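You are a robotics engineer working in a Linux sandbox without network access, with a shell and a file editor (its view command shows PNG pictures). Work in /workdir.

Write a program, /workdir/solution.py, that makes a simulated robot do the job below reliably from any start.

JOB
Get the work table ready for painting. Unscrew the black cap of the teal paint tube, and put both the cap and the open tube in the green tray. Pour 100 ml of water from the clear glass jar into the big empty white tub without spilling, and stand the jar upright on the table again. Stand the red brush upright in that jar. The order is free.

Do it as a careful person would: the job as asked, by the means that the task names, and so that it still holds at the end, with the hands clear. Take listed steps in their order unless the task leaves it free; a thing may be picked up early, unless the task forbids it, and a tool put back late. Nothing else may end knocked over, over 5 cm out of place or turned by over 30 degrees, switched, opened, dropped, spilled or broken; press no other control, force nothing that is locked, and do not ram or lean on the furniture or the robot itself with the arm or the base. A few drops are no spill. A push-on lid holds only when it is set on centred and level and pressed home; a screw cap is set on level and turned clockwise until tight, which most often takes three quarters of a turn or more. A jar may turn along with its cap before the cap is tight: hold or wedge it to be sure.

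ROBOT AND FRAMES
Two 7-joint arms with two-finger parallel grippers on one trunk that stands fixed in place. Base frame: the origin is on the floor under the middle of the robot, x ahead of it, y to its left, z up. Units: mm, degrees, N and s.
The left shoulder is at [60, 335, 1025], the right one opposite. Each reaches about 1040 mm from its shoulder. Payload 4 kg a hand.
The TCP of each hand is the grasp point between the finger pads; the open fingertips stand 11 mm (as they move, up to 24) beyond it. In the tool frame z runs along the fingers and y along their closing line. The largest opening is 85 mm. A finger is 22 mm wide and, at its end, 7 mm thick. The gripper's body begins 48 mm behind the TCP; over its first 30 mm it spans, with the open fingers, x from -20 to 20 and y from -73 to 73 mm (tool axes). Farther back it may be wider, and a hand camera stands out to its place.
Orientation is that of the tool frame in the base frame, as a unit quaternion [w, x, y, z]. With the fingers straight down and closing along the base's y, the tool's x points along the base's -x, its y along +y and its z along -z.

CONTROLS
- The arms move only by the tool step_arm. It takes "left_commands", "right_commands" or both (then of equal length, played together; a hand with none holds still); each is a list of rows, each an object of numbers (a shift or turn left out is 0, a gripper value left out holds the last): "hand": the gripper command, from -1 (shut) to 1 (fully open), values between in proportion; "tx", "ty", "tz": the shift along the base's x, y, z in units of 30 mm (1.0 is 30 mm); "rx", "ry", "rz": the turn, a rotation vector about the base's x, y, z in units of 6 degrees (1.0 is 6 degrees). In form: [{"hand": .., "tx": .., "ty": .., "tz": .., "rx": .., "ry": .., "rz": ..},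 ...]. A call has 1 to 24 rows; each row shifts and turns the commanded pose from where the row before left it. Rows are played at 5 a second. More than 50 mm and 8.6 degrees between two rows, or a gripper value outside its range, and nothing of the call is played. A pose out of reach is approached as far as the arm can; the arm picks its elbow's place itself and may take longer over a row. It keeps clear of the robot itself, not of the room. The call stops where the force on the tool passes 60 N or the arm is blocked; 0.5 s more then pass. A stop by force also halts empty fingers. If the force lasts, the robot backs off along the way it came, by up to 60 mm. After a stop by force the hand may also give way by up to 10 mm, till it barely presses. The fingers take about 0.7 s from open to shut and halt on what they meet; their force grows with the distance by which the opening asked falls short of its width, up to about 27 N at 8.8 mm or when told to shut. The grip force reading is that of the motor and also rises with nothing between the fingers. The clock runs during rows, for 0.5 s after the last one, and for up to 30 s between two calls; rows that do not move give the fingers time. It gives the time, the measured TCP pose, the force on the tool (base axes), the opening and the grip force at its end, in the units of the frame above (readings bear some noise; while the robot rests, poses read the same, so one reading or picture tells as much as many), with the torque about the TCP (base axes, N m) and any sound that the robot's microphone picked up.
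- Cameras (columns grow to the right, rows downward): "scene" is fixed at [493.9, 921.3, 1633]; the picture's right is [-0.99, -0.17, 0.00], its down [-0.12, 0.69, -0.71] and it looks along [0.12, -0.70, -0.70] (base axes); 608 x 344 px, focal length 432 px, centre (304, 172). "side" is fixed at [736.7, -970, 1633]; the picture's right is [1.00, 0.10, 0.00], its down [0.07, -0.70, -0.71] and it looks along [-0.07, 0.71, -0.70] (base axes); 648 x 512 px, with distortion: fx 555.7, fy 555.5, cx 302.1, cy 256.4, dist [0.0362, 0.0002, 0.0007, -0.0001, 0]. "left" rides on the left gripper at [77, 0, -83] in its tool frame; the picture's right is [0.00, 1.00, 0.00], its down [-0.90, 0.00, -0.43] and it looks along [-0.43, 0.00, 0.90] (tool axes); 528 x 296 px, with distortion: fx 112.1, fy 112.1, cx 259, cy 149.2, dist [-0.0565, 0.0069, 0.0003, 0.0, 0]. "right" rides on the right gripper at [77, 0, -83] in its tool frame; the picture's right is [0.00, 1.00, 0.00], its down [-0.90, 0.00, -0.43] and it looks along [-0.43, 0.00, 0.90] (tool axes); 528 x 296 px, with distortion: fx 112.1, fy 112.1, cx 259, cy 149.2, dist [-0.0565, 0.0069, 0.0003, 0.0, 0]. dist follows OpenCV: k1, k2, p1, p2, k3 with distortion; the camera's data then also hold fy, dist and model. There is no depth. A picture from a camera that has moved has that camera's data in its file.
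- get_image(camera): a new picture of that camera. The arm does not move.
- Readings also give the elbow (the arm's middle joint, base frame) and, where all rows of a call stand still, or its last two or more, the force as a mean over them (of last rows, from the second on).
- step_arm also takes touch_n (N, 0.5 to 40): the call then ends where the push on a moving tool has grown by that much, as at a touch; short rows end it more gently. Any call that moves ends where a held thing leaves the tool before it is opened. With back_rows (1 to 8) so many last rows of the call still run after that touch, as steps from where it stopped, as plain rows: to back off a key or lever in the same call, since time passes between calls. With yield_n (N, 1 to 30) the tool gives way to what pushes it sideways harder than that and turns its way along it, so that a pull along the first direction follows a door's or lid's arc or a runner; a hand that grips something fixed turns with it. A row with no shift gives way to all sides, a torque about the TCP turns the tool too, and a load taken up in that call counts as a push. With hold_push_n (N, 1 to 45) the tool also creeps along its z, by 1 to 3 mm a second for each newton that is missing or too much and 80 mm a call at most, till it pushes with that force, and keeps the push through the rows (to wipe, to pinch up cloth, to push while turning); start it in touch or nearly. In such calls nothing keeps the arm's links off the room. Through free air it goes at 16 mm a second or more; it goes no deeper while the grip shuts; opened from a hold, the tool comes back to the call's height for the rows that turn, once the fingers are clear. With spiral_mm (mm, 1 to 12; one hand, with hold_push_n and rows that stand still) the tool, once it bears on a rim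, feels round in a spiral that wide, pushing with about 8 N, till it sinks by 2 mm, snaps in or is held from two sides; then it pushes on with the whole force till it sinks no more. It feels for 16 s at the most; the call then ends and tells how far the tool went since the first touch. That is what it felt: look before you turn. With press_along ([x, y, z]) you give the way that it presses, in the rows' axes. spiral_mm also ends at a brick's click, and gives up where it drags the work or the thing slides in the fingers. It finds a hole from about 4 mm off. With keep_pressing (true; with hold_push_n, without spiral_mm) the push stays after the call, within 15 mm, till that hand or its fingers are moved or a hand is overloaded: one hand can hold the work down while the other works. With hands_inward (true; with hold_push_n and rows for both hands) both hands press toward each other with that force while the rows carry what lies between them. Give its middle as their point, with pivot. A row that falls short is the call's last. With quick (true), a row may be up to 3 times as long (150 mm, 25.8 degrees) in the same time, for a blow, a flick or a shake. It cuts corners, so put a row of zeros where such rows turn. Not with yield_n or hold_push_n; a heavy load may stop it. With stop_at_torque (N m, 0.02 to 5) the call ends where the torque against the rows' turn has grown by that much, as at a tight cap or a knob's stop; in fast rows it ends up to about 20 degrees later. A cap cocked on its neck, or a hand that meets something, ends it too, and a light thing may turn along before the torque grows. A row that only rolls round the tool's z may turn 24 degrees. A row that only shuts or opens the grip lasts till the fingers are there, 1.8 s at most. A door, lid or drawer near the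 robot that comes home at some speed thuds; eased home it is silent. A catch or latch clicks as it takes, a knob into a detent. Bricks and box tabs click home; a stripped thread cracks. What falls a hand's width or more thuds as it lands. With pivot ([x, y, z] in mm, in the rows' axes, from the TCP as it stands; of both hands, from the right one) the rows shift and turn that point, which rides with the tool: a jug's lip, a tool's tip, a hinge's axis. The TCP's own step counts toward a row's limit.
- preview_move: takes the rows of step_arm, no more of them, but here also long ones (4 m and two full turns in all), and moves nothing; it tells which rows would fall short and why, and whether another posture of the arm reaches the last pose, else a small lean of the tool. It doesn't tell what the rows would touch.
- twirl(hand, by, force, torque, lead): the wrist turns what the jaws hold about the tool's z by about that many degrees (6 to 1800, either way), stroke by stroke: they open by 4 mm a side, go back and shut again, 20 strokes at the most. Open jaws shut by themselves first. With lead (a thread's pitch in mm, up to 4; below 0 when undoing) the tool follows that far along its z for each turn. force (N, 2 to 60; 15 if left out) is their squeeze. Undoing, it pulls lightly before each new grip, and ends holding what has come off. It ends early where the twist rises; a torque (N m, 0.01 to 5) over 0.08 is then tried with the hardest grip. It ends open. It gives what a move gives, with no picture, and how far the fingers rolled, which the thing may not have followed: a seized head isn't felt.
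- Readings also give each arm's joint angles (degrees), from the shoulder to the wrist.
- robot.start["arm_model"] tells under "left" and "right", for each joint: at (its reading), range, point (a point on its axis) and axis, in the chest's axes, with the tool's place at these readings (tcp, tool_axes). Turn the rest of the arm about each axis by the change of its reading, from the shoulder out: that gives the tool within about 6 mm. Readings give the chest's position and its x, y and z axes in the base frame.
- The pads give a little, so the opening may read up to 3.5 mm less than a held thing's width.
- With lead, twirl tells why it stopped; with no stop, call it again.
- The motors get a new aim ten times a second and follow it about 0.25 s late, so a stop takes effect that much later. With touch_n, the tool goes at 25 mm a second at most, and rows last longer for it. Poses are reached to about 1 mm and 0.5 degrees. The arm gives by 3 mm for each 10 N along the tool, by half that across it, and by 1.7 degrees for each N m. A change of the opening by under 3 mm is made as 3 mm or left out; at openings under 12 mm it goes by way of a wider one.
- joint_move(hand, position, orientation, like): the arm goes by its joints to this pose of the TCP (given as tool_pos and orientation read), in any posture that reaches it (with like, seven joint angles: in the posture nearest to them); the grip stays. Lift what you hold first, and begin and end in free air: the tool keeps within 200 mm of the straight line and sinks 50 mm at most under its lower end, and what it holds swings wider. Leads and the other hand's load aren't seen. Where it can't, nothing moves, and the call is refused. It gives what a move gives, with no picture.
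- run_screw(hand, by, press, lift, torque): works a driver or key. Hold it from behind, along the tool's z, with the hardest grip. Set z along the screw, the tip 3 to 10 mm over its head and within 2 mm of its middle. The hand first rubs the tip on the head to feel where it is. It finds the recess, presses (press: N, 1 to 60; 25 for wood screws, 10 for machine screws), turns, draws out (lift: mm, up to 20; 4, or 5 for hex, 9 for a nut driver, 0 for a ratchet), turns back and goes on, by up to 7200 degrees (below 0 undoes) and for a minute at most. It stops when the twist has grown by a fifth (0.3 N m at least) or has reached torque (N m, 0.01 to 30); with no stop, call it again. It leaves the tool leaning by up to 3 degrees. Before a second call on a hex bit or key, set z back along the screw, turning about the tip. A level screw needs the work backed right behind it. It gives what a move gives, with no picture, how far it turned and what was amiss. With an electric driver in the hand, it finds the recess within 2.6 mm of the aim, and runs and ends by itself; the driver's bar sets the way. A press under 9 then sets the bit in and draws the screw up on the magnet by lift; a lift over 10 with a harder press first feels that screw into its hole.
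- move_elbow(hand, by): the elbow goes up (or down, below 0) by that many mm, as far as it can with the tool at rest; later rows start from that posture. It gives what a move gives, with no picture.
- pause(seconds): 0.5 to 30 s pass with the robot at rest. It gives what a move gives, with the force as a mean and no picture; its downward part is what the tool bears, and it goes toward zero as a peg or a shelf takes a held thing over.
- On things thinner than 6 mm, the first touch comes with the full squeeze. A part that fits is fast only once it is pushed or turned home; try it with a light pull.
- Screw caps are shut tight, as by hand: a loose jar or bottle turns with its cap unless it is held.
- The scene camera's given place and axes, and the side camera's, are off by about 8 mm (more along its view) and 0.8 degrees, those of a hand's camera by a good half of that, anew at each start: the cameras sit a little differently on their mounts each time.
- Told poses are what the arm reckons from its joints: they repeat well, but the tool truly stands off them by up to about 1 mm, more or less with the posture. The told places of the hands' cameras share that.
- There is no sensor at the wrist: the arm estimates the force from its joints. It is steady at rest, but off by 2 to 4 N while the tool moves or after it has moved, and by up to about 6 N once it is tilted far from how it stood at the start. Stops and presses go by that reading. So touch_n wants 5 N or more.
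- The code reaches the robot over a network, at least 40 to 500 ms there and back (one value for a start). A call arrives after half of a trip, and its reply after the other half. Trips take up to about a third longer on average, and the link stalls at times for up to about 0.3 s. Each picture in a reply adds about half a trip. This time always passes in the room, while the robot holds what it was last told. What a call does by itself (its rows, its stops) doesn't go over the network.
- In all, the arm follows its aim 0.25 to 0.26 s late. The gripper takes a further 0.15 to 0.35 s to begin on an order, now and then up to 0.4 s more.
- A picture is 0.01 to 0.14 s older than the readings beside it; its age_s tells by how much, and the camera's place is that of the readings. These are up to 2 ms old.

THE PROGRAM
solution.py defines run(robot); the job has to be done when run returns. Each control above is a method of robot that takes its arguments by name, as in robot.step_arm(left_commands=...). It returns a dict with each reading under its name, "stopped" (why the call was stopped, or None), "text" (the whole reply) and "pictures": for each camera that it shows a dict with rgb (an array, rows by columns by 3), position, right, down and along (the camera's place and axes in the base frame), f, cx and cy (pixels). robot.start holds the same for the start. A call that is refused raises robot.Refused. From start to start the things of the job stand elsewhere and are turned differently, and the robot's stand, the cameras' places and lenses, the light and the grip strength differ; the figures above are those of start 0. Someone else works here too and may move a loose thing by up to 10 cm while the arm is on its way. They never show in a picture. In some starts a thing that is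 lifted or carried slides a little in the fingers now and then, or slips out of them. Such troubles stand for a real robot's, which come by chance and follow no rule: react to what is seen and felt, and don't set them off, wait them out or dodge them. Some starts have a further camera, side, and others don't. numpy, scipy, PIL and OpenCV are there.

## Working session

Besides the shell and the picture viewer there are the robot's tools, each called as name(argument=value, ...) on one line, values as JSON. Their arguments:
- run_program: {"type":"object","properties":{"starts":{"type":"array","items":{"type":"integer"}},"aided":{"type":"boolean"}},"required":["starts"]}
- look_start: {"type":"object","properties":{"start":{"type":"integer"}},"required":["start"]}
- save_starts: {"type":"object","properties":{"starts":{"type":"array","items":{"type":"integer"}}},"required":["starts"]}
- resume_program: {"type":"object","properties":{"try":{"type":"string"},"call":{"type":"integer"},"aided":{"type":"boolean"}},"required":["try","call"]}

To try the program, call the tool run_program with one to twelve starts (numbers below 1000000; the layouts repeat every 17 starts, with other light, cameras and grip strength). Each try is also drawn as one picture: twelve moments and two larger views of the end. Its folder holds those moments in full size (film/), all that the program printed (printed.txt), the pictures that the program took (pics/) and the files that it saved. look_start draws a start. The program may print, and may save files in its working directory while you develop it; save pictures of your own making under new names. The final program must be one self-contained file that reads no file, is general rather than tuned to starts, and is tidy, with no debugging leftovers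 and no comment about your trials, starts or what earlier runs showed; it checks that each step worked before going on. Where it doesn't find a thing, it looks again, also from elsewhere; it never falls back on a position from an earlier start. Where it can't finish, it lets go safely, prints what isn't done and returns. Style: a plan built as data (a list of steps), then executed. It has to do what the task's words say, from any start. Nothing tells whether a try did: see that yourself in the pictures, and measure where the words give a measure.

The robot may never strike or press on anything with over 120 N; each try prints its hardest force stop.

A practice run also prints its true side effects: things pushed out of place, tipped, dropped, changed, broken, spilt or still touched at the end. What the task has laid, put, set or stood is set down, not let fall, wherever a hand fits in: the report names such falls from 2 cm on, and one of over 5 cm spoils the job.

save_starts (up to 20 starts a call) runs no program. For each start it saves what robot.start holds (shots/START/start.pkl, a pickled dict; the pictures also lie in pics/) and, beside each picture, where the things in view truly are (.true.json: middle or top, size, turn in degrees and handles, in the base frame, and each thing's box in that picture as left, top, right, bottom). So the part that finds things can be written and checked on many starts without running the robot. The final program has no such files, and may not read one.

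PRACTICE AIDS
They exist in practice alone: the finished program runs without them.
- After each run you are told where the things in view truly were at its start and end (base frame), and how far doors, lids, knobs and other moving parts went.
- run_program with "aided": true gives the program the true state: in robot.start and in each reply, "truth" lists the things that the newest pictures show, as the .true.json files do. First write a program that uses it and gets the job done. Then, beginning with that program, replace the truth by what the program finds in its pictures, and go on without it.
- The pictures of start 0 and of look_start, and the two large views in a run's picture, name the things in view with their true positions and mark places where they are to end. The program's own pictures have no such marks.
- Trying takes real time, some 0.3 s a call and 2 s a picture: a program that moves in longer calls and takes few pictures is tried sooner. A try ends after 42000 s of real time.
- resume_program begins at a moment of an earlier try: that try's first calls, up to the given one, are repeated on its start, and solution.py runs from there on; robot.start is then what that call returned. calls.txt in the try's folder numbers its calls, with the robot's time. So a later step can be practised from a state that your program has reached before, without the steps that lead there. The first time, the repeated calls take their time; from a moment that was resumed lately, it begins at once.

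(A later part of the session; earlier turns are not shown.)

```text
    _log(self.n, 't%.1f' % rd['t'], control if control != 'step_arm' else 'rows%d' % len(a[hs[0] + '_commands']), _who(),
    ~~~~^^^^^^^^^^^^^^^^^^^^^^^^^^^^^^^^^^^^^^^^^^^^^^^^^^^^^^^^^^^^^^^^^^^^^^^^^^^^^^^^^^^^^^^^^^^^^^^^^^^^^^^^^^^^^^^^^
         ' '.join('%s%s w%.1f g%.0f F%s q%s' % (h[0], np.round(rd[h+'_tool_pos']).astype(int), rd[h+'_gripper_width'], rd[h+'_grasp_force'], np.round(rd[h+'_ft_force']).astype(int), np.round(rd[h+'_joint angles']).astype(int)) for h in hs),
         ^^^^^^^^^^^^^^^^^^^^^^^^^^^^^^^^^^^^^^^^^^^^^^^^^^^^^^^^^^^^^^^^^^^^^^^^^^^^^^^^^^^^^^^^^^^^^^^^^^^^^^^^^^^^^^^^^^^^^^^^^^^^^^^^^^^^^^^^^^^^^^^^^^^^^^^^^^^^^^^^^^^^^^^^^^^^^^^^^^^^^^^^^^^^^^^^^^^^^^^^^^^^^^^^^^^^^^^^^^^^^^^^^^^^^^^
         'STOP ' + r['stopped'] if r.get('stopped') else '', [l[:150] for l in r['text'].split('\n') if 'joints allow' not in l and (':' not in l or l.split(':')[0].split('_')[0] not in ('t','left','right','chest position','chest axes','stopped','truth'))] or '')
         ^^^^^^^^^^^^^^^^^^^^^^^^^^^^^^^^^^^^^^^^^^^^^^^^^^^^^^^^^^^^^^^^^^^^^^^^^^^^^^^^^^^^^^^^^^^^^^^^^^^^^^^^^^^^^^^^^^^^^^^^^^^^^^^^^^^^^^^^^^^^^^^^^^^^^^^^^^^^^^^^^^^^^^^^^^^^^^^^^^^^^^^^^^^^^^^^^^^^^^^^^^^^^^^^^^^^^^^^^^^^^^^^^^^^^^^^^^^^^^^^^^^^^^^^^^^^^^
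  File "solution.py", line 1638, in _log
    def _log(*a): print(*a, file=_LOG)
                  ~~~~~^^^^^^^^^^^^^^^
  File "solution.py", line 1718, in print
    if 'cap is not in the' in a[0] and "put the cap" not in a[0] or 'is out of' in a[0]: _log('>>>', *a)
       ^^^^^^^^^^^^^^^^^^^^^^^^^^^
TypeError: argument of type 'int' is not iterable

start 151: the program crashed; ended at 2 s after 1 calls; force stops 0; side effects: none; picture: runs/019_start151/film.png
truly, at the start (base frame, mm): paint tube middle [587.0, -127.0, 754.0], turned 90.0 degrees; letter tray middle [763.0, -375.0, 757.0], turned -87.0 degrees; rinsing jar middle [491.0, 35.0, 790.0], turned 14.0 degrees; mixing tub middle [505.0, 364.0, 819.0], turned -9.0 degrees; work table top [800.0, 0.0, 740.0], turned 0.0 degrees; flat brush middle [871.0, 70.0, 855.0], turned 110.0 degrees
truly, at the end (base frame, mm): paint tube middle [587.0, -127.0, 754.0], turned 90.0 degrees; letter tray middle [763.0, -375.0, 757.0], turned -87.0 degrees; rinsing jar middle [491.0, 35.0, 790.0], turned 14.0 degrees; mixing tub middle [505.0, 364.0, 819.0], turned -9.0 degrees; work table top [800.0, 0.0, 740.0], turned 0.0 degrees; flat brush middle [871.0, 70.0, 855.0], turned 110.0 degrees; gesso pot lid middle [710.0, 108.0, 789.0], turned -90.0 degrees; varnish pot lid middle [745.0, 210.0, 789.0], turned -90.0 degrees; gesso pot middle [710.0, 108.0, 766.0], turned -90.0 degrees; small spray bottle trigger middle [880.0, 274.0, 920.0], turned to -0.0 degrees (shut 0.0, open 20.0); varnish pot middle [745.0, 210.0, 766.0], turned -90.0 degrees; green paint pot lid middle [750.0, 12.0, 789.0], turned -90.0 degrees; sponge middle [735.0, 320.0, 756.0]; green paint pot middle [750.0, 12.0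, 766.0], turned -90.0 degrees; plant mister middle [880.0, 305.0, 852.0], turned 90.0 degrees; tube cap middle [640.0, -73.0, 760.0], turned 90.0 degrees
truly, parts that move: small spray bottle trigger turns from 0 (shut) to 20 (open) degrees: -0 at the start, -0 to -0 on the way, -0 at the end
, line 1685, in run
    try: _run0(robot)
         ~~~~~^^^^^^^
  File "solution.py", line 1624, in run
    if any(step.needs is other.action for other in undone) or not carry_out(job, step):
                                                                  ~~~~~~~~~^^^^^^^^^^^
  File "solution.py", line 1613, in carry_out
    step.action(job)
    ~~~~~~~~~~~^^^^^
  File "solution.py", line 1039, in survey
    self.arms.swing(hand, vantage(hand, *FIRST_LOOKS[0]).raised(50), FIRST_POSTURE)
    ~~~~~~~~~~~~~~~^^^^^^^^^^^^^^^^^^^^^^^^^^^^^^^^^^^^^^^^^^^^^^^^^^^^^^^^^^^^^^^^
  File "solution.py", line 853, in swing
    self.call("joint_move", hand=hand, position=goal.place.tolist(), orientation=orientation.tolist(), like=posture)
    ~~~~~~~~~^^^^^^^^^^^^^^^^^^^^^^^^^^^^^^^^^^^^^^^^^^^^^^^^^^^^^^^^^^^^^^^^^^^^^^^^^^^^^^^^^^^^^^^^^^^^^^^^^^^^^^^
  File "solution.py", line 1665, in _call
    _log(self.n, 't%.1f' % rd['t'], control if control != 'step_arm' else 'rows%d' % len(a[hs[0] + '_commands']), _who(),
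    ~~~~^^^^^^^^^^^^^^^^^^^^^^^^^^^^^^^^^^^^^^^^^^^^^^^^^^^^^^^^^^^^^^^^^^^^^^^^^^^^^^^^^^^^^^^^^^^^^^^^^^^^^^^^^^^^^^^^^
         ' '.join('%s%s w%.1f g%.0f F%s q%s' % (h[0], np.round(rd[h+'_tool_pos']).astype(int), rd[h+'_gripper_width'], rd[h+'_grasp_force'], np.round(rd[h+'_ft_force']).astype(int), np.round(rd[h+'_joint angles']).astype(int)) for h in hs),
         ^^^^^^^^^^^^^^^^^^^^^^^^^^^^^^^^^^^^^^^^^^^^^^^^^^^^^^^^^^^^^^^^^^^^^^^^^^^^^^^^^^^^^^^^^^^^^^^^^^^^^^^^^^^^^^^^^^^^^^^^^^^^^^^^^^^^^^^^^^^^^^^^^^^^^^^^^^^^^^^^^^^^^^^^^^^^^^^^^^^^^^^^^^^^^^^^^^^^^^^^^^^^^^^^^^^^^^^^^^^^^^^^^^^^^^^
         'STOP ' + r['stopped'] if r.get('stopped') else '', [l[:150] for l in r['text'].split('\n') if 'joints allow' not in l and (':' not in l or l.split(':')[0].split('_')[0] not in ('t','left','right','chest position','chest axes','stopped','truth'))] or '')
         ^^^^^^^^^^^^^^^^^^^^^^^^^^^^^^^^^^^^^^^^^^^^^^^^^^^^^^^^^^^^^^^^^^^^^^^^^^^^^^^^^^^^^^^^^^^^^^^^^^^^^^^^^^^^^^^^^^^^^^^^^^^^^^^^^^^^^^^^^^^^^^^^^^^^^^^^^^^^^^^^^^^^^^^^^^^^^^^^^^^^^^^^^^^^^^^^^^^^^^^^^^^^^^^^^^^^^^^^^^^^^^^^^^^^^^^^^^^^^^^^^^^^^^^^^^^^^^
  File "solution.py", line 1638, in _log
    def _log(*a): print(*a, file=_LOG)
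                  ~~~~~^^^^^^^^^^^^^^^
  File "solution.py", line 1718, in print
    if 'cap is not in the' in a[0] and "put the cap" not in a[0] or 'is out of' in a[0]: _log('>>>', *a)
       ^^^^^^^^^^^^^^^^^^^^^^^^^^^
TypeError: argument of type 'int' is not iterable

start 152: the program crashed; ended at 3 s after 1 calls; force stops 0; side effects: none; picture: runs/019_start152/film.png
truly, at the start (base frame, mm): paint tube middle [587.0, -77.0, 754.0], turned 90.0 degrees; letter tray middle [679.0, -382.0, 757.0], turned -91.0 degrees; rinsing jar middle [552.0, 233.0, 790.0], turned 118.0 degrees; mixing tub middle [496.0, 474.0, 819.0], turned -39.0 degrees; work table top [800.0, 50.0, 740.0], turned 0.0 degrees; flat brush middle [871.0, 120.0, 855.0], turned 110.0 degrees; gesso pot lid middle [710.0, 158.0, 789.0], turned -90.0 degrees
truly, at the end (base frame, mm): paint tube middle [587.0, -77.0, 754.0], turned 90.0 degrees; letter tray middle [679.0, -382.0, 757.0], turned -91.0 degrees; rinsing jar middle [552.0, 233.0, 790.0], turned 118.0 degrees; mixing tub middle [496.0, 474.0, 819.0], turned -39.0 degrees; work table top [800.0, 50.0, 740.0], turned 0.0 degrees; flat brush middle [871.0, 120.0, 855.0], turned 110.0 degrees; gesso pot lid middle [710.0, 158.0, 789.0], turned -90.0 degrees; varnish pot lid middle [745.0, 260.0, 789.0], turned -90.0 degrees; gesso pot middle [710.0, 158.0, 766.0], turned -90.0 degrees; green paint pot lid middle [750.0, 62.0, 789.0], turned -90.0 degrees; varnish pot middle [745.0, 260.0, 766.0], turned -90.0 degrees; small spray bottle trigger middle [880.0, 324.0, 920.0], turned to -0.0 degrees (shut 0.0, open 20.0); green paint pot middle [750.0, 62.0, 766.0], turned -90.0 degrees; yellow paint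 pot lid middle [715.0, -30.0, 789.0], turned -90.0 degrees; tube cap middle [640.0, -23.0, 760.0], turned 90.0 degrees; sponge middle [735.0, 370.0, 756.0]
truly, parts that move: small spray bottle trigger turns from 0 (shut) to 20 (open) degrees: -0 at the start, -0 to -0 on the way, -0 at the end
, line 1685, in run
    try: _run0(robot)
         ~~~~~^^^^^^^
  File "solution.py", line 1624, in run
    if any(step.needs is other.action for other in undone) or not carry_out(job, step):
                                                                  ~~~~~~~~~^^^^^^^^^^^
  File "solution.py", line 1613, in carry_out
    step.action(job)
    ~~~~~~~~~~~^^^^^
  File "solution.py", line 1039, in survey
    self.arms.swing(hand, vantage(hand, *FIRST_LOOKS[0]).raised(50), FIRST_POSTURE)
    ~~~~~~~~~~~~~~~^^^^^^^^^^^^^^^^^^^^^^^^^^^^^^^^^^^^^^^^^^^^^^^^^^^^^^^^^^^^^^^^
  File "solution.py", line 853, in swing
    self.call("joint_move", hand=hand, position=goal.place.tolist(), orientation=orientation.tolist(), like=posture)
    ~~~~~~~~~^^^^^^^^^^^^^^^^^^^^^^^^^^^^^^^^^^^^^^^^^^^^^^^^^^^^^^^^^^^^^^^^^^^^^^^^^^^^^^^^^^^^^^^^^^^^^^^^^^^^^^^
  File "solution.py", line 1665, in _call
    _log(self.n, 't%.1f' % rd['t'], control if control != 'step_arm' else 'rows%d' % len(a[hs[0] + '_commands']), _who(),
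    ~~~~^^^^^^^^^^^^^^^^^^^^^^^^^^^^^^^^^^^^^^^^^^^^^^^^^^^^^^^^^^^^^^^^^^^^^^^^^^^^^^^^^^^^^^^^^^^^^^^^^^^^^^^^^^^^^^^^^
         ' '.join('%s%s w%.1f g%.0f F%s q%s' % (h[0], np.round(rd[h+'_tool_pos']).astype(int), rd[h+'_gripper_width'], rd[h+'_grasp_force'], np.round(rd[h+'_ft_force']).astype(int), np.round(rd[h+'_joint angles']).astype(int)) for h in hs),
         ^^^^^^^^^^^^^^^^^^^^^^^^^^^^^^^^^^^^^^^^^^^^^^^^^^^^^^^^^^^^^^^^^^^^^^^^^^^^^^^^^^^^^^^^^^^^^^^^^^^^^^^^^^^^^^^^^^^^^^^^^^^^^^^^^^^^^^^^^^^^^^^^^^^^^^^^^^^^^^^^^^^^^^^^^^^^^^^^^^^^^^^^^^^^^^^^^^^^^^^^^^^^^^^^^^^^^^^^^^^^^^^^^^^^^^^
         'STOP ' + r['stopped'] if r.get('stopped') else '', [l[:150] for l in r['text'].split('\n') if 'joints allow' not in l and (':' not in l or l.split(':')[0].split('_')[0] not in ('t','left','right','chest position','chest axes','stopped','truth'))] or '')
         ^^^^^^^^^^^^^^^^^^^^^^^^^^^^^^^^^^^^^^^^^^^^^^^^^^^^^^^^^^^^^^^^^^^^^^^^^^^^^^^^^^^^^^^^^^^^^^^^^^^^^^^^^^^^^^^^^^^^^^^^^^^^^^^^^^^^^^^^^^^^^^^^^^^^^^^^^^^^^^^^^^^^^^^^^^^^^^^^^^^^^^^^^^^^^^^^^^^^^^^^^^^^^^^^^^^^^^^^^^^^^^^^^^^^^^^^^^^^^^^^^^^^^^^^^^^^^^
  File "solution.py", line 1638, in _log
    def _log(*a): print(*a, file=_LOG)
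                  ~~~~~^^^^^^^^^^^^^^^
  File "solution.py", line 1718, in print
    if 'cap is not in the' in a[0] and "put the cap" not in a[0] or 'is out of' in a[0]: _log('>>>', *a)
       ^^^^^^^^^^^^^^^^^^^^^^^^^^^
TypeError: argument of type 'int' is not iterable

start 153: the program crashed; ended at 2 s after 1 calls; force stops 0; side effects: none; picture: runs/019_start153/film.png
truly, at the start (base frame, mm): paint tube middle [637.0, -127.0, 754.0], turned 90.0 degrees; letter tray middle [830.0, -310.0, 757.0], turned 90.0 degrees; rinsing jar middle [639.0, 29.0, 790.0], turned 139.0 degrees; mixing tub middle [586.0, 449.0, 819.0], turned -42.0 degrees; work table top [850.0, 0.0, 740.0], turned 0.0 degrees; flat brush middle [921.0, 70.0, 855.0], turned 110.0 degrees
truly, at the end (base frame, mm): paint tube middle [637.0, -127.0, 754.0], turned 90.0 degrees; letter tray middle [830.0, -310.0, 757.0], turned 90.0 degrees; rinsing jar middle [639.0, 29.0, 790.0], turned 139.0 degrees; mixing tub middle [586.0, 449.0, 819.0], turned -42.0 degrees; work table top [850.0, 0.0, 740.0], turned 0.0 degrees; flat brush middle [921.0, 70.0, 855.0], turned 110.0 degrees; gesso pot lid middle [760.0, 108.0, 789.0], turned -90.0 degrees; varnish pot lid middle [795.0, 210.0, 789.0], turned -90.0 degrees; gesso pot middle [760.0, 108.0, 766.0], turned -90.0 degrees; varnish pot middle [795.0, 210.0, 766.0], turned -90.0 degrees; small spray bottle trigger middle [930.0, 274.0, 920.0], turned to -0.0 degrees (shut 0.0, open 20.0); green paint pot lid middle [800.0, 12.0, 789.0], turned -90.0 degrees; sponge middle [785.0, 320.0, 756.0]; green paint pot middle [800.0, 12.0, 766.0], turned -90.0 degrees; tube cap middle [690.0, -73.0, 760.0], turned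 90.0 degrees; yellow paint pot lid middle [765.0, -80.0, 789.0], turned -90.0 degrees
truly, parts that move: small spray bottle trigger turns from 0 (shut) to 20 (open) degrees: -0 at the start, -0 to -0 on the way, -0 at the end
, line 1685, in run
    try: _run0(robot)
         ~~~~~^^^^^^^
  File "solution.py", line 1624, in run
    if any(step.needs is other.action for other in undone) or not carry_out(job, step):
                                                                  ~~~~~~~~~^^^^^^^^^^^
  File "solution.py", line 1613, in carry_out
    step.action(job)
    ~~~~~~~~~~~^^^^^
  File "solution.py", line 1039, in survey
    self.arms.swing(hand, vantage(hand, *FIRST_LOOKS[0]).raised(50), FIRST_POSTURE)
    ~~~~~~~~~~~~~~~^^^^^^^^^^^^^^^^^^^^^^^^^^^^^^^^^^^^^^^^^^^^^^^^^^^^^^^^^^^^^^^^
  File "solution.py", line 853, in swing
    self.call("joint_move", hand=hand, position=goal.place.tolist(), orientation=orientation.tolist(), like=posture)
    ~~~~~~~~~^^^^^^^^^^^^^^^^^^^^^^^^^^^^^^^^^^^^^^^^^^^^^^^^^^^^^^^^^^^^^^^^^^^^^^^^^^^^^^^^^^^^^^^^^^^^^^^^^^^^^^^
  File "solution.py", line 1665, in _call
    _log(self.n, 't%.1f' % rd['t'], control if control != 'step_arm' else 'rows%d' % len(a[hs[0] + '_commands']), _who(),
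    ~~~~^^^^^^^^^^^^^^^^^^^^^^^^^^^^^^^^^^^^^^^^^^^^^^^^^^^^^^^^^^^^^^^^^^^^^^^^^^^^^^^^^^^^^^^^^^^^^^^^^^^^^^^^^^^^^^^^^
         ' '.join('%s%s w%.1f g%.0f F%s q%s' % (h[0], np.round(rd[h+'_tool_pos']).astype(int), rd[h+'_gripper_width'], rd[h+'_grasp_force'], np.round(rd[h+'_ft_force']).astype(int), np.round(rd[h+'_joint angles']).astype(int)) for h in hs),
         ^^^^^^^^^^^^^^^^^^^^^^^^^^^^^^^^^^^^^^^^^^^^^^^^^^^^^^^^^^^^^^^^^^^^^^^^^^^^^^^^^^^^^^^^^^^^^^^^^^^^^^^^^^^^^^^^^^^^^^^^^^^^^^^^^^^^^^^^^^^^^^^^^^^^^^^^^^^^^^^^^^^^^^^^^^^^^^^^^^^^^^^^^^^^^^^^^^^^^^^^^^^^^^^^^^^^^^^^^^^^^^^^^^^^^^^
         'STOP ' + r['stopped'] if r.get('stopped') else '', [l[:150] for l in r['text'].split('\n') if 'joints allow' not in l and (':' not in l or l.split(':')[0].split('_')[0] not in ('t','left','right','chest position','chest axes','stopped','truth'))] or '')
         ^^^^^^^^^^^^^^^^^^^^^^^^^^^^^^^^^^^^^^^^^^^^^^^^^^^^^^^^^^^^^^^^^^^^^^^^^^^^^^^^^^^^^^^^^^^^^^^^^^^^^^^^^^^^^^^^^^^^^^^^^^^^^^^^^^^^^^^^^^^^^^^^^^^^^^^^^^^^^^^^^^^^^^^^^^^^^^^^^^^^^^^^^^^^^^^^^^^^^^^^^^^^^^^^^^^^^^^^^^^^^^^^^^^^^^^^^^^^^^^^^^^^^^^^^^^^^^
  File "solution.py", line 1638, in _log
    def _log(*a): print(*a, file=_LOG)
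                  ~~~~~^^^^^^^^^^^^^^^
  File "solution.py", line 1718, in print
    if 'cap is not in the' in a[0] and "put the cap" not in a[0] or 'is out of' in a[0]: _log('>>>', *a)
       ^^^^^^^^^^^^^^^^^^^^^^^^^^^
TypeError: argument of type 'int' is not iterable

start 154: the program crashed; ended at 3 s after 1 calls; force stops 0; side effects: none; picture: runs/019_start154/film.png
truly, at the start (base frame, mm): paint tube middle [587.0, -127.0, 754.0], turned 90.0 degrees; letter tray middle [780.0, -310.0, 757.0], turned 90.0 degrees; rinsing jar middle [586.0, 105.0, 790.0], turned 121.0 degrees; mixing tub middle [549.0, 371.0, 819.0], turned -61.0 degrees; work table top [800.0, 0.0, 740.0], turned 0.0 degrees; flat brush middle [871.0, 70.0, 855.0], turned 110.0 degrees; tube cap middle [640.0, -73.0, 760.0], turned 90.0 degrees; yellow paint pot lid middle [715.0, -80.0, 789.0], turned -90.0 degrees
truly, at the end (base frame, mm): paint tube middle [587.0, -127.0, 754.0], turned 90.0 degrees; letter tray middle [780.0, -310.0, 757.0], turned 90.0 degrees; rinsing jar middle [586.0, 105.0, 790.0], turned 121.0 degrees; mixing tub middle [549.0, 371.0, 819.0], turned -61.0 degrees; work table top [800.0, 0.0, 740.0], turned 0.0 degrees; flat brush middle [871.0, 70.0, 855.0], turned 110.0 degrees; gesso pot lid middle [710.0, 108.0, 789.0], turned -90.0 degrees; varnish pot lid middle [745.0, 210.0, 789.0], turned -90.0 degrees; gesso pot middle [710.0, 108.0, 766.0], turned -90.0 degrees; small spray bottle trigger middle [880.0, 274.0, 920.0], turned to -0.0 degrees (shut 0.0, open 20.0); varnish pot middle [745.0, 210.0, 766.0], turned -90.0 degrees; green paint pot lid middle [750.0, 12.0, 789.0], turned -90.0 degrees; sponge middle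 [735.0, 320.0, 756.0]; green paint pot middle [750.0, 12.0, 766.0], turned -90.0 degrees; plant mister middle [880.0, 305.0, 852.0], turned 90.0 degrees; tube cap middle [640.0, -73.0, 760.0], turned 90.0 degrees
truly, parts that move: small spray bottle trigger turns from 0 (shut) to 20 (open) degrees: -0 at the start, -0 to -0 on the way, -0 at the end
, line 1685, in run
    try: _run0(robot)
         ~~~~~^^^^^^^
  File "solution.py", line 1624, in run
    if any(step.needs is other.action for other in undone) or not carry_out(job, step):
                                                                  ~~~~~~~~~^^^^^^^^^^^
  File "solution.py", line 1613, in carry_out
    step.action(job)
    ~~~~~~~~~~~^^^^^
  File "solution.py", line 1039, in survey
    self.arms.swing(hand, vantage(hand, *FIRST_LOOKS[0]).raised(50), FIRST_POSTURE)
    ~~~~~~~~~~~~~~~^^^^^^^^^^^^^^^^^^^^^^^^^^^^^^^^^^^^^^^^^^^^^^^^^^^^^^^^^^^^^^^^
  File "solution.py", line 853, in swing
    self.call("joint_move", hand=hand, position=goal.place.tolist(), orientation=orientation.tolist(), like=posture)
    ~~~~~~~~~^^^^^^^^^^^^^^^^^^^^^^^^^^^^^^^^^^^^^^^^^^^^^^^^^^^^^^^^^^^^^^^^^^^^^^^^^^^^^^^^^^^^^^^^^^^^^^^^^^^^^^^
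  File "solution.py", line 1665, in _call
    _log(self.n, 't%.1f' % rd['t'], control if control != 'step_arm' else 'rows%d' % len(a[hs[0] + '_commands']), _who(),
    ~~~~^^^^^^^^^^^^^^^^^^^^^^^^^^^^^^^^^^^^^^^^^^^^^^^^^^^^^^^^^^^^^^^^^^^^^^^^^^^^^^^^^^^^^^^^^^^^^^^^^^^^^^^^^^^^^^^^^
         ' '.join('%s%s w%.1f g%.0f F%s q%s' % (h[0], np.round(rd[h+'_tool_pos']).astype(int), rd[h+'_gripper_width'], rd[h+'_grasp_force'], np.round(rd[h+'_ft_force']).astype(int), np.round(rd[h+'_joint angles']).astype(int)) for h in hs),
         ^^^^^^^^^^^^^^^^^^^^^^^^^^^^^^^^^^^^^^^^^^^^^^^^^^^^^^^^^^^^^^^^^^^^^^^^^^^^^^^^^^^^^^^^^^^^^^^^^^^^^^^^^^^^^^^^^^^^^^^^^^^^^^^^^^^^^^^^^^^^^^^^^^^^^^^^^^^^^^^^^^^^^^^^^^^^^^^^^^^^^^^^^^^^^^^^^^^^^^^^^^^^^^^^^^^^^^^^^^^^^^^^^^^^^^^
         'STOP ' + r['stopped'] if r.get('stopped') else '', [l[:150] for l in r['text'].split('\n') if 'joints allow' not in l and (':' not in l or l.split(':')[0].split('_')[0] not in ('t','left','right','chest position','chest axes','stopped','truth'))] or '')
         ^^^^^^^^^^^^^^^^^^^^^^^^^^^^^^^^^^^^^^^^^^^^^^^^^^^^^^^^^^^^^^^^^^^^^^^^^^^^^^^^^^^^^^^^^^^^^^^^^^^^^^^^^^^^^^^^^^^^^^^^^^^^^^^^^^^^^^^^^^^^^^^^^^^^^^^^^^^^^^^^^^^^^^^^^^^^^^^^^^^^^^^^^^^^^^^^^^^^^^^^^^^^^^^^^^^^^^^^^^^^^^^^^^^^^^^^^^^^^^^^^^^^^^^^^^^^^^
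  File "solution.py", line 1638, in _log
    def _log(*a): print(*a, file=_LOG)
                  ~~~~~^^^^^^^^^^^^^^^
  File "solution.py", line 1718, in print
    if 'cap is not in the' in a[0] and "put the cap" not in a[0] or 'is out of' in a[0]: _log('>>>', *a)
       ^^^^^^^^^^^^^^^^^^^^^^^^^^^
TypeError: argument of type 'int' is not iterable

start 155: the program crashed; ended at 2 s after 1 calls; force stops 0; side effects: none; picture: runs/019_start155/film.png
truly, at the start (base frame, mm): paint tube middle [587.0, -127.0, 754.0], turned 90.0 degrees; letter tray middle [720.0, -381.0, 757.0], turned -174.0 degrees; rinsing jar middle [598.0, 27.0, 790.0], turned 143.0 degrees; mixing tub middle [509.0, 223.0, 819.0], turned 93.0 degrees; work table top [800.0, 0.0, 740.0], turned 0.0 degrees; flat brush middle [871.0, 70.0, 855.0], turned 110.0 degrees
truly, at the end (base frame, mm): paint tube middle [587.0, -127.0, 754.0], turned 90.0 degrees; letter tray middle [720.0, -381.0, 757.0], turned -174.0 degrees; rinsing jar middle [598.0, 27.0, 790.0], turned 143.0 degrees; mixing tub middle [509.0, 223.0, 819.0], turned 93.0 degrees; work table top [800.0, 0.0, 740.0], turned 0.0 degrees; flat brush middle [871.0, 70.0, 855.0], turned 110.0 degrees; gesso pot lid middle [710.0, 108.0, 789.0], turned -90.0 degrees; varnish pot lid middle [745.0, 210.0, 789.0], turned -90.0 degrees; gesso pot middle [710.0, 108.0, 766.0], turned -90.0 degrees; small spray bottle trigger middle [880.0, 274.0, 920.0], turned to -0.0 degrees (shut 0.0, open 20.0); varnish pot middle [745.0, 210.0, 766.0], turned -90.0 degrees; green paint pot lid middle [750.0, 12.0, 789.0], turned -90.0 degrees; sponge middle [735.0, 320.0, 756.0]; green paint pot middle [750.0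, 12.0, 766.0], turned -90.0 degrees; plant mister middle [880.0, 305.0, 852.0], turned 90.0 degrees; tube cap middle [640.0, -73.0, 760.0], turned 90.0 degrees
truly, parts that move: small spray bottle trigger turns from 0 (shut) to 20 (open) degrees: -0 at the start, -0 to -0 on the way, -0 at the end
, line 1685, in run
    try: _run0(robot)
         ~~~~~^^^^^^^
  File "solution.py", line 1624, in run
    if any(step.needs is other.action for other in undone) or not carry_out(job, step):
                                                                  ~~~~~~~~~^^^^^^^^^^^
  File "solution.py", line 1613, in carry_out
    step.action(job)
    ~~~~~~~~~~~^^^^^
  File "solution.py", line 1039, in survey
    self.arms.swing(hand, vantage(hand, *FIRST_LOOKS[0]).raised(50), FIRST_POSTURE)
    ~~~~~~~~~~~~~~~^^^^^^^^^^^^^^^^^^^^^^^^^^^^^^^^^^^^^^^^^^^^^^^^^^^^^^^^^^^^^^^^
  File "solution.py", line 853, in swing
    self.call("joint_move", hand=hand, position=goal.place.tolist(), orientation=orientation.tolist(), like=posture)
    ~~~~~~~~~^^^^^^^^^^^^^^^^^^^^^^^^^^^^^^^^^^^^^^^^^^^^^^^^^^^^^^^^^^^^^^^^^^^^^^^^^^^^^^^^^^^^^^^^^^^^^^^^^^^^^^^
  File "solution.py", line 1665, in _call
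    _log(self.n, 't%.1f' % rd['t'], control if control != 'step_arm' else 'rows%d' % len(a[hs[0] + '_commands']), _who(),
    ~~~~^^^^^^^^^^^^^^^^^^^^^^^^^^^^^^^^^^^^^^^^^^^^^^^^^^^^^^^^^^^^^^^^^^^^^^^^^^^^^^^^^^^^^^^^^^^^^^^^^^^^^^^^^^^^^^^^^
         ' '.join('%s%s w%.1f g%.0f F%s q%s' % (h[0], np.round(rd[h+'_tool_pos']).astype(int), rd[h+'_gripper_width'], rd[h+'_grasp_force'], np.round(rd[h+'_ft_force']).astype(int), np.round(rd[h+'_joint angles']).astype(int)) for h in hs),
         ^^^^^^^^^^^^^^^^^^^^^^^^^^^^^^^^^^^^^^^^^^^^^^^^^^^^^^^^^^^^^^^^^^^^^^^^^^^^^^^^^^^^^^^^^^^^^^^^^^^^^^^^^^^^^^^^^^^^^^^^^^^^^^^^^^^^^^^^^^^^^^^^^^^^^^^^^^^^^^^^^^^^^^^^^^^^^^^^^^^^^^^^^^^^^^^^^^^^^^^^^^^^^^^^^^^^^^^^^^^^^^^^^^^^^^^
         'STOP ' + r['stopped'] if r.get('stopped') else '', [l[:150] for l in r['text'].split('\n') if 'joints allow' not in l and (':' not in l or l.split(':')[0].split('_')[0] not in ('t','left','right','chest position','chest axes','stopped','truth'))] or '')
         ^^^^^^^^^^^^^^^^^^^^^^^^^^^^^^^^^^^^^^^^^^^^^^^^^^^^^^^^^^^^^^^^^^^^^^^^^^^^^^^^^^^^^^^^^^^^^^^^^^^^^^^^^^^^^^^^^^^^^^^^^^^^^^^^^^^^^^^^^^^^^^^^^^^^^^^^^^^^^^^^^^^^^^^^^^^^^^^^^^^^^^^^^^^^^^^^^^^^^^^^^^^^^^^^^^^^^^^^^^^^^^^^^^^^^^^^^^^^^^^^^^^^^^^^^^^^^^
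  File "solution.py", line 1638, in _log
    def _log(*a): print(*a, file=_LOG)
                  ~~~~~^^^^^^^^^^^^^^^
  File "solution.py", line 1718, in print
    if 'cap is not in the' in a[0] and "put the cap" not in a[0] or 'is out of' in a[0]: _log('>>>', *a)
       ^^^^^^^^^^^^^^^^^^^^^^^^^^^
TypeError: argument of type 'int' is not iterable

start 156: the program crashed; ended at 2 s after 1 calls; force stops 0; side effects: none; picture: runs/019_start156/film.png
truly, at the start (base frame, mm): paint tube middle [537.0, -177.0, 754.0], turned 90.0 degrees; letter tray middle [602.0, -429.0, 757.0], turned 170.0 degrees; rinsing jar middle [394.0, -48.0, 790.0], turned -169.0 degrees; mixing tub middle [438.0, 331.0, 819.0], turned -100.0 degrees; work table top [750.0, -50.0, 740.0], turned 0.0 degrees; flat brush middle [821.0, 20.0, 855.0], turned 110.0 degrees; tube cap middle [590.0, -123.0, 760.0], turned 90.0 degrees; gesso pot lid middle [660.0, 58.0, 789.0], turned -90.0 degrees; yellow paint pot lid middle [665.0, -130.0, 789.0], turned -90.0 degrees; varnish pot lid middle [695.0, 160.0, 789.0], turned -90.0 degrees; gesso pot middle [660.0, 58.0, 766.0], turned -90.0 degrees; yellow paint pot middle [665.0, -130.0, 766.0], turned -90.0 degrees
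truly, at the end (base frame, mm): paint tube middle [537.0, -177.0, 754.0], turned 90.0 degrees; letter tray middle [602.0, -429.0, 757.0], turned 170.0 degrees; rinsing jar middle [394.0, -48.0, 790.0], turned -169.0 degrees; mixing tub middle [438.0, 331.0, 819.0], turned -100.0 degrees; work table top [750.0, -50.0, 740.0], turned 0.0 degrees; flat brush middle [821.0, 20.0, 855.0], turned 110.0 degrees; small spray bottle trigger middle [830.0, 224.0, 920.0], turned to -0.0 degrees (shut 0.0, open 20.0); varnish pot lid middle [695.0, 160.0, 789.0], turned -90.0 degrees; gesso pot lid middle [660.0, 58.0, 789.0], turned -90.0 degrees; varnish pot middle [695.0, 160.0, 766.0], turned -90.0 degrees; sponge middle [685.0, 270.0, 756.0]; gesso pot middle [660.0, 58.0, 766.0], turned -90.0 degrees; plant mister middle [830.0, 255.0, 852.0], turned 90.0 degrees; green paint pot lid middle [700.0, -38.0, 789.0], turned -90.0 degrees; brush pot middle [795.0, 10.0, 792.0], turned 0.0 degrees; green paint pot middle [700.0, -38.0, 766.0], turned -90.0 degrees
truly, parts that move: small spray bottle trigger turns from 0 (shut) to 20 (open) degrees: -0 at the start, -0 to -0 on the way, -0 at the end
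, line 1685, in run
    try: _run0(robot)
         ~~~~~^^^^^^^
  File "solution.py", line 1624, in run
    if any(step.needs is other.action for other in undone) or not carry_out(job, step):
                                                                  ~~~~~~~~~^^^^^^^^^^^
  File "solution.py", line 1613, in carry_out
    step.action(job)
    ~~~~~~~~~~~^^^^^
  File "solution.py", line 1039, in survey
    self.arms.swing(hand, vantage(hand, *FIRST_LOOKS[0]).raised(50), FIRST_POSTURE)
    ~~~~~~~~~~~~~~~^^^^^^^^^^^^^^^^^^^^^^^^^^^^^^^^^^^^^^^^^^^^^^^^^^^^^^^^^^^^^^^^
  File "solution.py", line 853, in swing
    self.call("joint_move", hand=hand, position=goal.place.tolist(), orientation=orientation.tolist(), like=posture)
    ~~~~~~~~~^^^^^^^^^^^^^^^^^^^^^^^^^^^^^^^^^^^^^^^^^^^^^^^^^^^^^^^^^^^^^^^^^^^^^^^^^^^^^^^^^^^^^^^^^^^^^^^^^^^^^^^
  File "solution.py", line 1665, in _call
    _log(self.n, 't%.1f' % rd['t'], control if control != 'step_arm' else 'rows%d' % len(a[hs[0] + '_commands']), _who(),
    ~~~~^^^^^^^^^^^^^^^^^^^^^^^^^^^^^^^^^^^^^^^^^^^^^^^^^^^^^^^^^^^^^^^^^^^^^^^^^^^^^^^^^^^^^^^^^^^^^^^^^^^^^^^^^^^^^^^^^
         ' '.join('%s%s w%.1f g%.0f F%s q%s' % (h[0], np.round(rd[h+'_tool_pos']).astype(int), rd[h+'_gripper_width'], rd[h+'_grasp_force'], np.round(rd[h+'_ft_force']).astype(int), np.round(rd[h+'_joint angles']).astype(int)) for h in hs),
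         ^^^^^^^^^^^^^^^^^^^^^^^^^^^^^^^^^^^^^^^^^^^^^^^^^^^^^^^^^^^^^^^^^^^^^^^^^^^^^^^^^^^^^^^^^^^^^^^^^^^^^^^^^^^^^^^^^^^^^^^^^^^^^^^^^^^^^^^^^^^^^^^^^^^^^^^^^^^^^^^^^^^^^^^^^^^^^^^^^^^^^^^^^^^^^^^^^^^^^^^^^^^^^^^^^^^^^^^^^^^^^^^^^^^^^^^
         'STOP ' + r['stopped'] if r.get('stopped') else '', [l[:150] for l in r['text'].split('\n') if 'joints allow' not in l and (':' not in l or l.split(':')[0].split('_')[0] not in ('t','left','right','chest position','chest axes','stopped','truth'))] or '')
         ^^^^^^^^^^^^^^^^^^^^^^^^^^^^^^^^^^^^^^^^^^^^^^^^^^^^^^^^^^^^^^^^^^^^^^^^^^^^^^^^^^^^^^^^^^^^^^^^^^^^^^^^^^^^^^^^^^^^^^^^^^^^^^^^^^^^^^^^^^^^^^^^^^^^^^^^^^^^^^^^^^^^^^^^^^^^^^^^^^^^^^^^^^^^^^^^^^^^^^^^^^^^^^^^^^^^^^^^^^^^^^^^^^^^^^^^^^^^^^^^^^^^^^^^^^^^^^
  File "solution.py", line 1638, in _log
    def _log(*a): print(*a, file=_LOG)
                  ~~~~~^^^^^^^^^^^^^^^
  File "solution.py", line 1718, in print
    if 'cap is not in the' in a[0] and "put the cap" not in a[0] or 'is out of' in a[0]: _log('>>>', *a)
       ^^^^^^^^^^^^^^^^^^^^^^^^^^^
TypeError: argument of type 'int' is not iterable

start 157: the program crashed; ended at 3 s after 1 calls; force stops 0; side effects: none; picture: runs/019_start157/film.png
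truly, at the start (base frame, mm): paint tube middle [537.0, -77.0, 754.0], turned 90.0 degrees; letter tray middle [583.0, -356.0, 757.0], turned -154.0 degrees; rinsing jar middle [393.0, 131.0, 790.0], turned -57.0 degrees; mixing tub middle [457.0, 330.0, 819.0], turned -126.0 degrees; work table top [750.0, 50.0, 740.0], turned 0.0 degrees; flat brush middle [821.0, 120.0, 855.0], turned 110.0 degrees; gesso pot lid middle [660.0, 158.0, 789.0], turned -90.0 degrees; tube cap middle [590.0, -23.0, 760.0], turned 90.0 degrees
truly, at the end (base frame, mm): paint tube middle [537.0, -77.0, 754.0], turned 90.0 degrees; letter tray middle [583.0, -356.0, 757.0], turned -154.0 degrees; rinsing jar middle [393.0, 131.0, 790.0], turned -57.0 degrees; mixing tub middle [457.0, 330.0, 819.0], turned -126.0 degrees; work table top [750.0, 50.0, 740.0], turned 0.0 degrees; flat brush middle [821.0, 120.0, 855.0], turned 110.0 degrees; gesso pot lid middle [660.0, 158.0, 789.0], turned -90.0 degrees; varnish pot lid middle [695.0, 260.0, 789.0], turned -90.0 degrees; gesso pot middle [660.0, 158.0, 766.0], turned -90.0 degrees; small spray bottle trigger middle [830.0, 324.0, 920.0], turned to -0.0 degrees (shut 0.0, open 20.0); green paint pot lid middle [700.0, 62.0, 789.0], turned -90.0 degrees; varnish pot middle [695.0, 260.0, 766.0], turned -90.0 degrees; green paint pot middle [700.0, 62.0, 766.0], turned -90.0 degrees; yellow paint pot lid middle [665.0, -30.0, 789.0], turned -90.0 degrees; brush pot middle [795.0, 110.0, 792.0], turned 0.0 degrees; sponge middle [685.0, 370.0, 756.0]
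truly, parts that move: small spray bottle trigger turns from 0 (shut) to 20 (open) degrees: -0 at the start, -0 to -0 on the way, -0 at the end
, line 1685, in run
    try: _run0(robot)
         ~~~~~^^^^^^^
  File "solution.py", line 1624, in run
    if any(step.needs is other.action for other in undone) or not carry_out(job, step):
                                                                  ~~~~~~~~~^^^^^^^^^^^
  File "solution.py", line 1613, in carry_out
    step.action(job)
    ~~~~~~~~~~~^^^^^
  File "solution.py", line 1039, in survey
    self.arms.swing(hand, vantage(hand, *FIRST_LOOKS[0]).raised(50), FIRST_POSTURE)
    ~~~~~~~~~~~~~~~^^^^^^^^^^^^^^^^^^^^^^^^^^^^^^^^^^^^^^^^^^^^^^^^^^^^^^^^^^^^^^^^
  File "solution.py", line 853, in swing
    self.call("joint_move", hand=hand, position=goal.place.tolist(), orientation=orientation.tolist(), like=posture)
    ~~~~~~~~~^^^^^^^^^^^^^^^^^^^^^^^^^^^^^^^^^^^^^^^^^^^^^^^^^^^^^^^^^^^^^^^^^^^^^^^^^^^^^^^^^^^^^^^^^^^^^^^^^^^^^^^
  File "solution.py", line 1665, in _call
    _log(self.n, 't%.1f' % rd['t'], control if control != 'step_arm' else 'rows%d' % len(a[hs[0] + '_commands']), _who(),
    ~~~~^^^^^^^^^^^^^^^^^^^^^^^^^^^^^^^^^^^^^^^^^^^^^^^^^^^^^^^^^^^^^^^^^^^^^^^^^^^^^^^^^^^^^^^^^^^^^^^^^^^^^^^^^^^^^^^^^
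         ' '.join('%s%s w%.1f g%.0f F%s q%s' % (h[0], np.round(rd[h+'_tool_pos']).astype(int), rd[h+'_gripper_width'], rd[h+'_grasp_force'], np.round(rd[h+'_ft_force']).astype(int), np.round(rd[h+'_joint angles']).astype(int)) for h in hs),
         ^^^^^^^^^^^^^^^^^^^^^^^^^^^^^^^^^^^^^^^^^^^^^^^^^^^^^^^^^^^^^^^^^^^^^^^^^^^^^^^^^^^^^^^^^^^^^^^^^^^^^^^^^^^^^^^^^^^^^^^^^^^^^^^^^^^^^^^^^^^^^^^^^^^^^^^^^^^^^^^^^^^^^^^^^^^^^^^^^^^^^^^^^^^^^^^^^^^^^^^^^^^^^^^^^^^^^^^^^^^^^^^^^^^^^^^
         'STOP ' + r['stopped'] if r.get('stopped') else '', [l[:150] for l in r['text'].split('\n') if 'joints allow' not in l and (':' not in l or l.split(':')[0].split('_')[0] not in ('t','left','right','chest position','chest axes','stopped','truth'))] or '')
         ^^^^^^^^^^^^^^^^^^^^^^^^^^^^^^^^^^^^^^^^^^^^^^^^^^^^^^^^^^^^^^^^^^^^^^^^^^^^^^^^^^^^^^^^^^^^^^^^^^^^^^^^^^^^^^^^^^^^^^^^^^^^^^^^^^^^^^^^^^^^^^^^^^^^^^^^^^^^^^^^^^^^^^^^^^^^^^^^^^^^^^^^^^^^^^^^^^^^^^^^^^^^^^^^^^^^^^^^^^^^^^^^^^^^^^^^^^^^^^^^^^^^^^^^^^^^^^
  File "solution.py", line 1638, in _log
    def _log(*a): print(*a, file=_LOG)
                  ~~~~~^^^^^^^^^^^^^^^
  File "solution.py", line 1718, in print
    if 'cap is not in the' in a[0] and "put the cap" not in a[0] or 'is out of' in a[0]: _log('>>>', *a)
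       ^^^^^^^^^^^^^^^^^^^^^^^^^^^
TypeError: argument of type 'int' is not iterable
```

```bash
cd /workdir && ls && cat build.sh && cat exp5.py && cat dry.py && cat tail.py | head -50 && wc -l src/*.py
```

```text
__pycache__
base0.py
build.sh
crops.py
data.py
dev.py
dry.py
e1.py
e10.py
e11.py
e12.py
e13.py
e14.py
e15.py
e16.py
e17.py
e18.py
e19.py
e2.py
e20.py
e21.py
e22.py
e23.py
e24.py
e25.py
e26.py
e27.py
e27b.py
e28.py
e29.py
e3.py
e30.py
e31.py
e32.py
e33.py
e34.py
e35.py
e36.py
e37.py
e38.py
e39.py
e4.py
e40.py
e41.py
e42.py
e43.py
e44.py
e45.py
e46.py
e5.py
e6.py
e7.py
e8.py
e9.py
ed1.py
ed10.py
ed11.py
ed12.py
ed13.py
ed2.py
ed3.py
ed4.py
ed5.py
ed6.py
ed7.py
ed8.py
ed9.py
ev.py
evs.sh
exp1.py
exp2.py
exp3.py
exp4.py
exp5.py
fake.py
fk.py
fuzz.py
gd.py
hj.pk
hj.py
kin.py
layouts.pk
lg.py
lg2.py
mont.py
pics
plot.py
pv.py
runs
shots
solution.py
src
src_bak1
src_bak2
src_bak3
src_bak4
src_bak5
src_bak6
src_bak7
start0
sub.py
t1.py
t2.py
t3.py
t4.py
t5.py
t6.py
t7.py
t8.py
tail.py
truth.py
v
#!/bin/bash
# usage: build.sh [extra files...]
cd /workdir && cat src/*.py "$@" > solution.py && python3 -m py_compile solution.py && wc -l solution.py
_LIMIT = 640
def _rng(job):
    if not hasattr(job, 'rng'): job.rng = np.random.default_rng(int(abs(sum(job.arms.robot.start["left_tool_pos"])) * 10))
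    return job.rng
def _open(job, hand):
    job.arms.grip(hand, 60); job.arms.grip(hand, GRIPS["cap"].shut); job.carried(hand)
def _natural(job):
    if not hasattr(job, 'd1'):
        job.d1 = True; _log("EXP natural drop"); _open(job, "left")
def _near(job, key):
    if hasattr(job, key): return
    r = _rng(job)
    if not job.in_tray("cap"): raise SystemExit("cap not recovered")
    job.make_way("left"); job.pick_up("cap", job.cap_grasp); setattr(job, key, True)
    tray = job.things["tray"]; spots = tray_rim(at(tray.place, TABLE), heading_of(tray.axis), -r.uniform(21, 28))
    spots = [s for s in spots if s[1] > tray.place[1] + 110 and 520 < s[0] < 760 and clearance(s[None], job.obstacles("tray")) > 30]
    s = spots[r.integers(len(spots))]
    wall = min((heading_of(tray.axis) + k for k in (0, 90, 180, 270)), key=lambda h: abs(wrap(h)))
    axes = attitude(wall, r.choice([0, 45])); held = job.loads["right"].held
    pose = Pose(s + 62 * UP - axes @ held.place, axes)
    if key == 'd3': pose = Pose(np.array([570., -60., 930.]), attitude(30, 40))
    job.arms.move(right=[job.arms.pose("right").above(900), pose.above(900), pose]); _log("EXP drop", key, s.round()); _open(job, "right")
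def _near1(job): _near(job, 'd2')
def _near2(job): _near(job, 'd3')
_carry0 = carry_out
_pr = print
def print(*a, **k):
    if 'cap is not in the' in a[0] and "put the cap" not in a[0] or 'is out of' in a[0]: _log('>>>', *a)
    else: _pr(*a, **k)
def _ok(job): _pr("in tray", job.in_tray("cap"), round(job.arms.readings['t']))
OK = Step("ok", _ok, None, 1)
PLAN = [PLAN[0], PLAN[1], Step("drop", _natural, Job.unscrew_cap, 2), PLAN[2], PLAN[3], OK, Step("near1", _near1, None, 3), PLAN[3], OK, Step("near2", _near2, None, 3), PLAN[3], OK]
def _tip(self, track): _log('DRY pour', np.round(track))
Job.tip = _tip
PLAN = [s for s in PLAN if s.action is not Job.top_up]


# ================= development wrapper =================
import pickle as _pk, time as _time, sys as _sys
np.set_printoptions(precision=1, suppress=True, linewidth=200)
_NAMES = {'letter tray':'tray','mixing tub':'tub','paint tube':'tube','rinsing jar':'jar','flat brush':'brush','tube cap':'cap'}
_SEEN = {}; _LIMIT = 480
def _NEW(t):
    k = (tuple(t['centre']), t.get('tilt')); new = _SEEN.get(t['name']) != k; _SEEN[t['name']] = k; return new
_LOG = open('log.txt', 'w', buffering=1)
_T = {}
def _log(*a): print(*a, file=_LOG)
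_print = print
def print(*a, **k):
    _print(*a, **k)
    if not k: _print('>>>', *a, file=_LOG)
def _who():
    f = _sys._getframe(2); out = []
    while f:
        if f.f_code.co_name not in ('call','play','_call','_call2','_look','<listcomp>','run','_run','<module>') and 'self' in f.f_locals and isinstance(f.f_locals['self'], (Job, Arms)): out.append(f.f_code.co_name)
        f = f.f_back
    return '<'.join(out[:3])
_call0 = Arms.call
def _call(self, control, **a):
    self.n = getattr(self, 'n', 0) + 1
    if self.readings['t'] > _LIMIT: raise SystemExit('dev time limit')
    try: r = _call0(self, control, **a)
    except Setback as e:
        _log(self.n, 'REFUSED', control, e); raise
    rd = self.readings
    if control == 'get_image':
        for t in r.get('truth') or []:
            if not (t['name'] == 'paint tube' and t['centre'][0] > 930 and t['centre'][1] > -150): _T[_NAMES.get(t['name'], t['name'])] = t
        _pk.dump(dict(pic=r['pictures'][a['camera']], read={k: v for k, v in rd.items() if k not in ('pictures','arm_model','truth')}, truth=r.get('truth'), who=_who(),
                      things={k: tuple(v) for k, v in _JOB.things.items()}, loads={h: (l.name, tuple(l.held)) for h, l in _JOB.loads.items()}), open('p%03d.pkl' % self.n, 'wb'))
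        _log(self.n, 'img', a['camera'], _who(), ' '.join('%s%s/%s' % (_NAMES.get(t['name'], t['name']), np.array(t['centre']).astype(int), t.get('tilt')) for t in r.get('truth') or [] if 'centre' in t and (t['name'] in _NAMES) and _NEW(t)))
    else:
        hs = [h for h in HANDS if h + '_commands' in a or a.get('hand') == h]
        _log(self.n, 't%.1f' % rd['t'], control if control != 'step_arm' else 'rows%d' % len(a[hs[0] + '_commands']), _who(),
             ' '.join('%s%s w%.1f g%.0f F%s q%s' % (h[0], np.round(rd[h+'_tool_pos']).astype(int), rd[h+'_gripper_width'], rd[h+'_grasp_force'], np.round(rd[h+'_ft_force']).astype(int), np.round(rd[h+'_joint angles']).astype(int)) for h in hs),
             'STOP ' + r['stopped'] if r.get('stopped') else '', [l[:150] for l in r['text'].split('\n') if 'joints allow' not in l and (':' not in l or l.split(':')[0].split('_')[0] not in ('t','left','right','chest position','chest axes','stopped','truth'))] or '')
    return r
Arms.call = _call
def _wrap(name):
    f = globals()[name]
    def g(*a, **k):
        t0 = _time.process_time(); r = f(*a, **k)
        _log('    ', name, None if r is None else '%s h%.1f r%.1f q%.2f %s' % (r.place, heading_of(r.axis), 90 - angle(r.axis, UP), r.quality, '' if r.water is None else 'w%.1f' % r.water), '%.2fs' % (_time.process_time() - t0))
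        return r
    globals()[name] = g
  143 src/a_geom.py
  219 src/b_view.py
   85 src/c_fit.py
  297 src/d_find.py
  152 src/e_arms.py
   49 src/f_pour.py
  681 src/g_job.py
 1626 total
```

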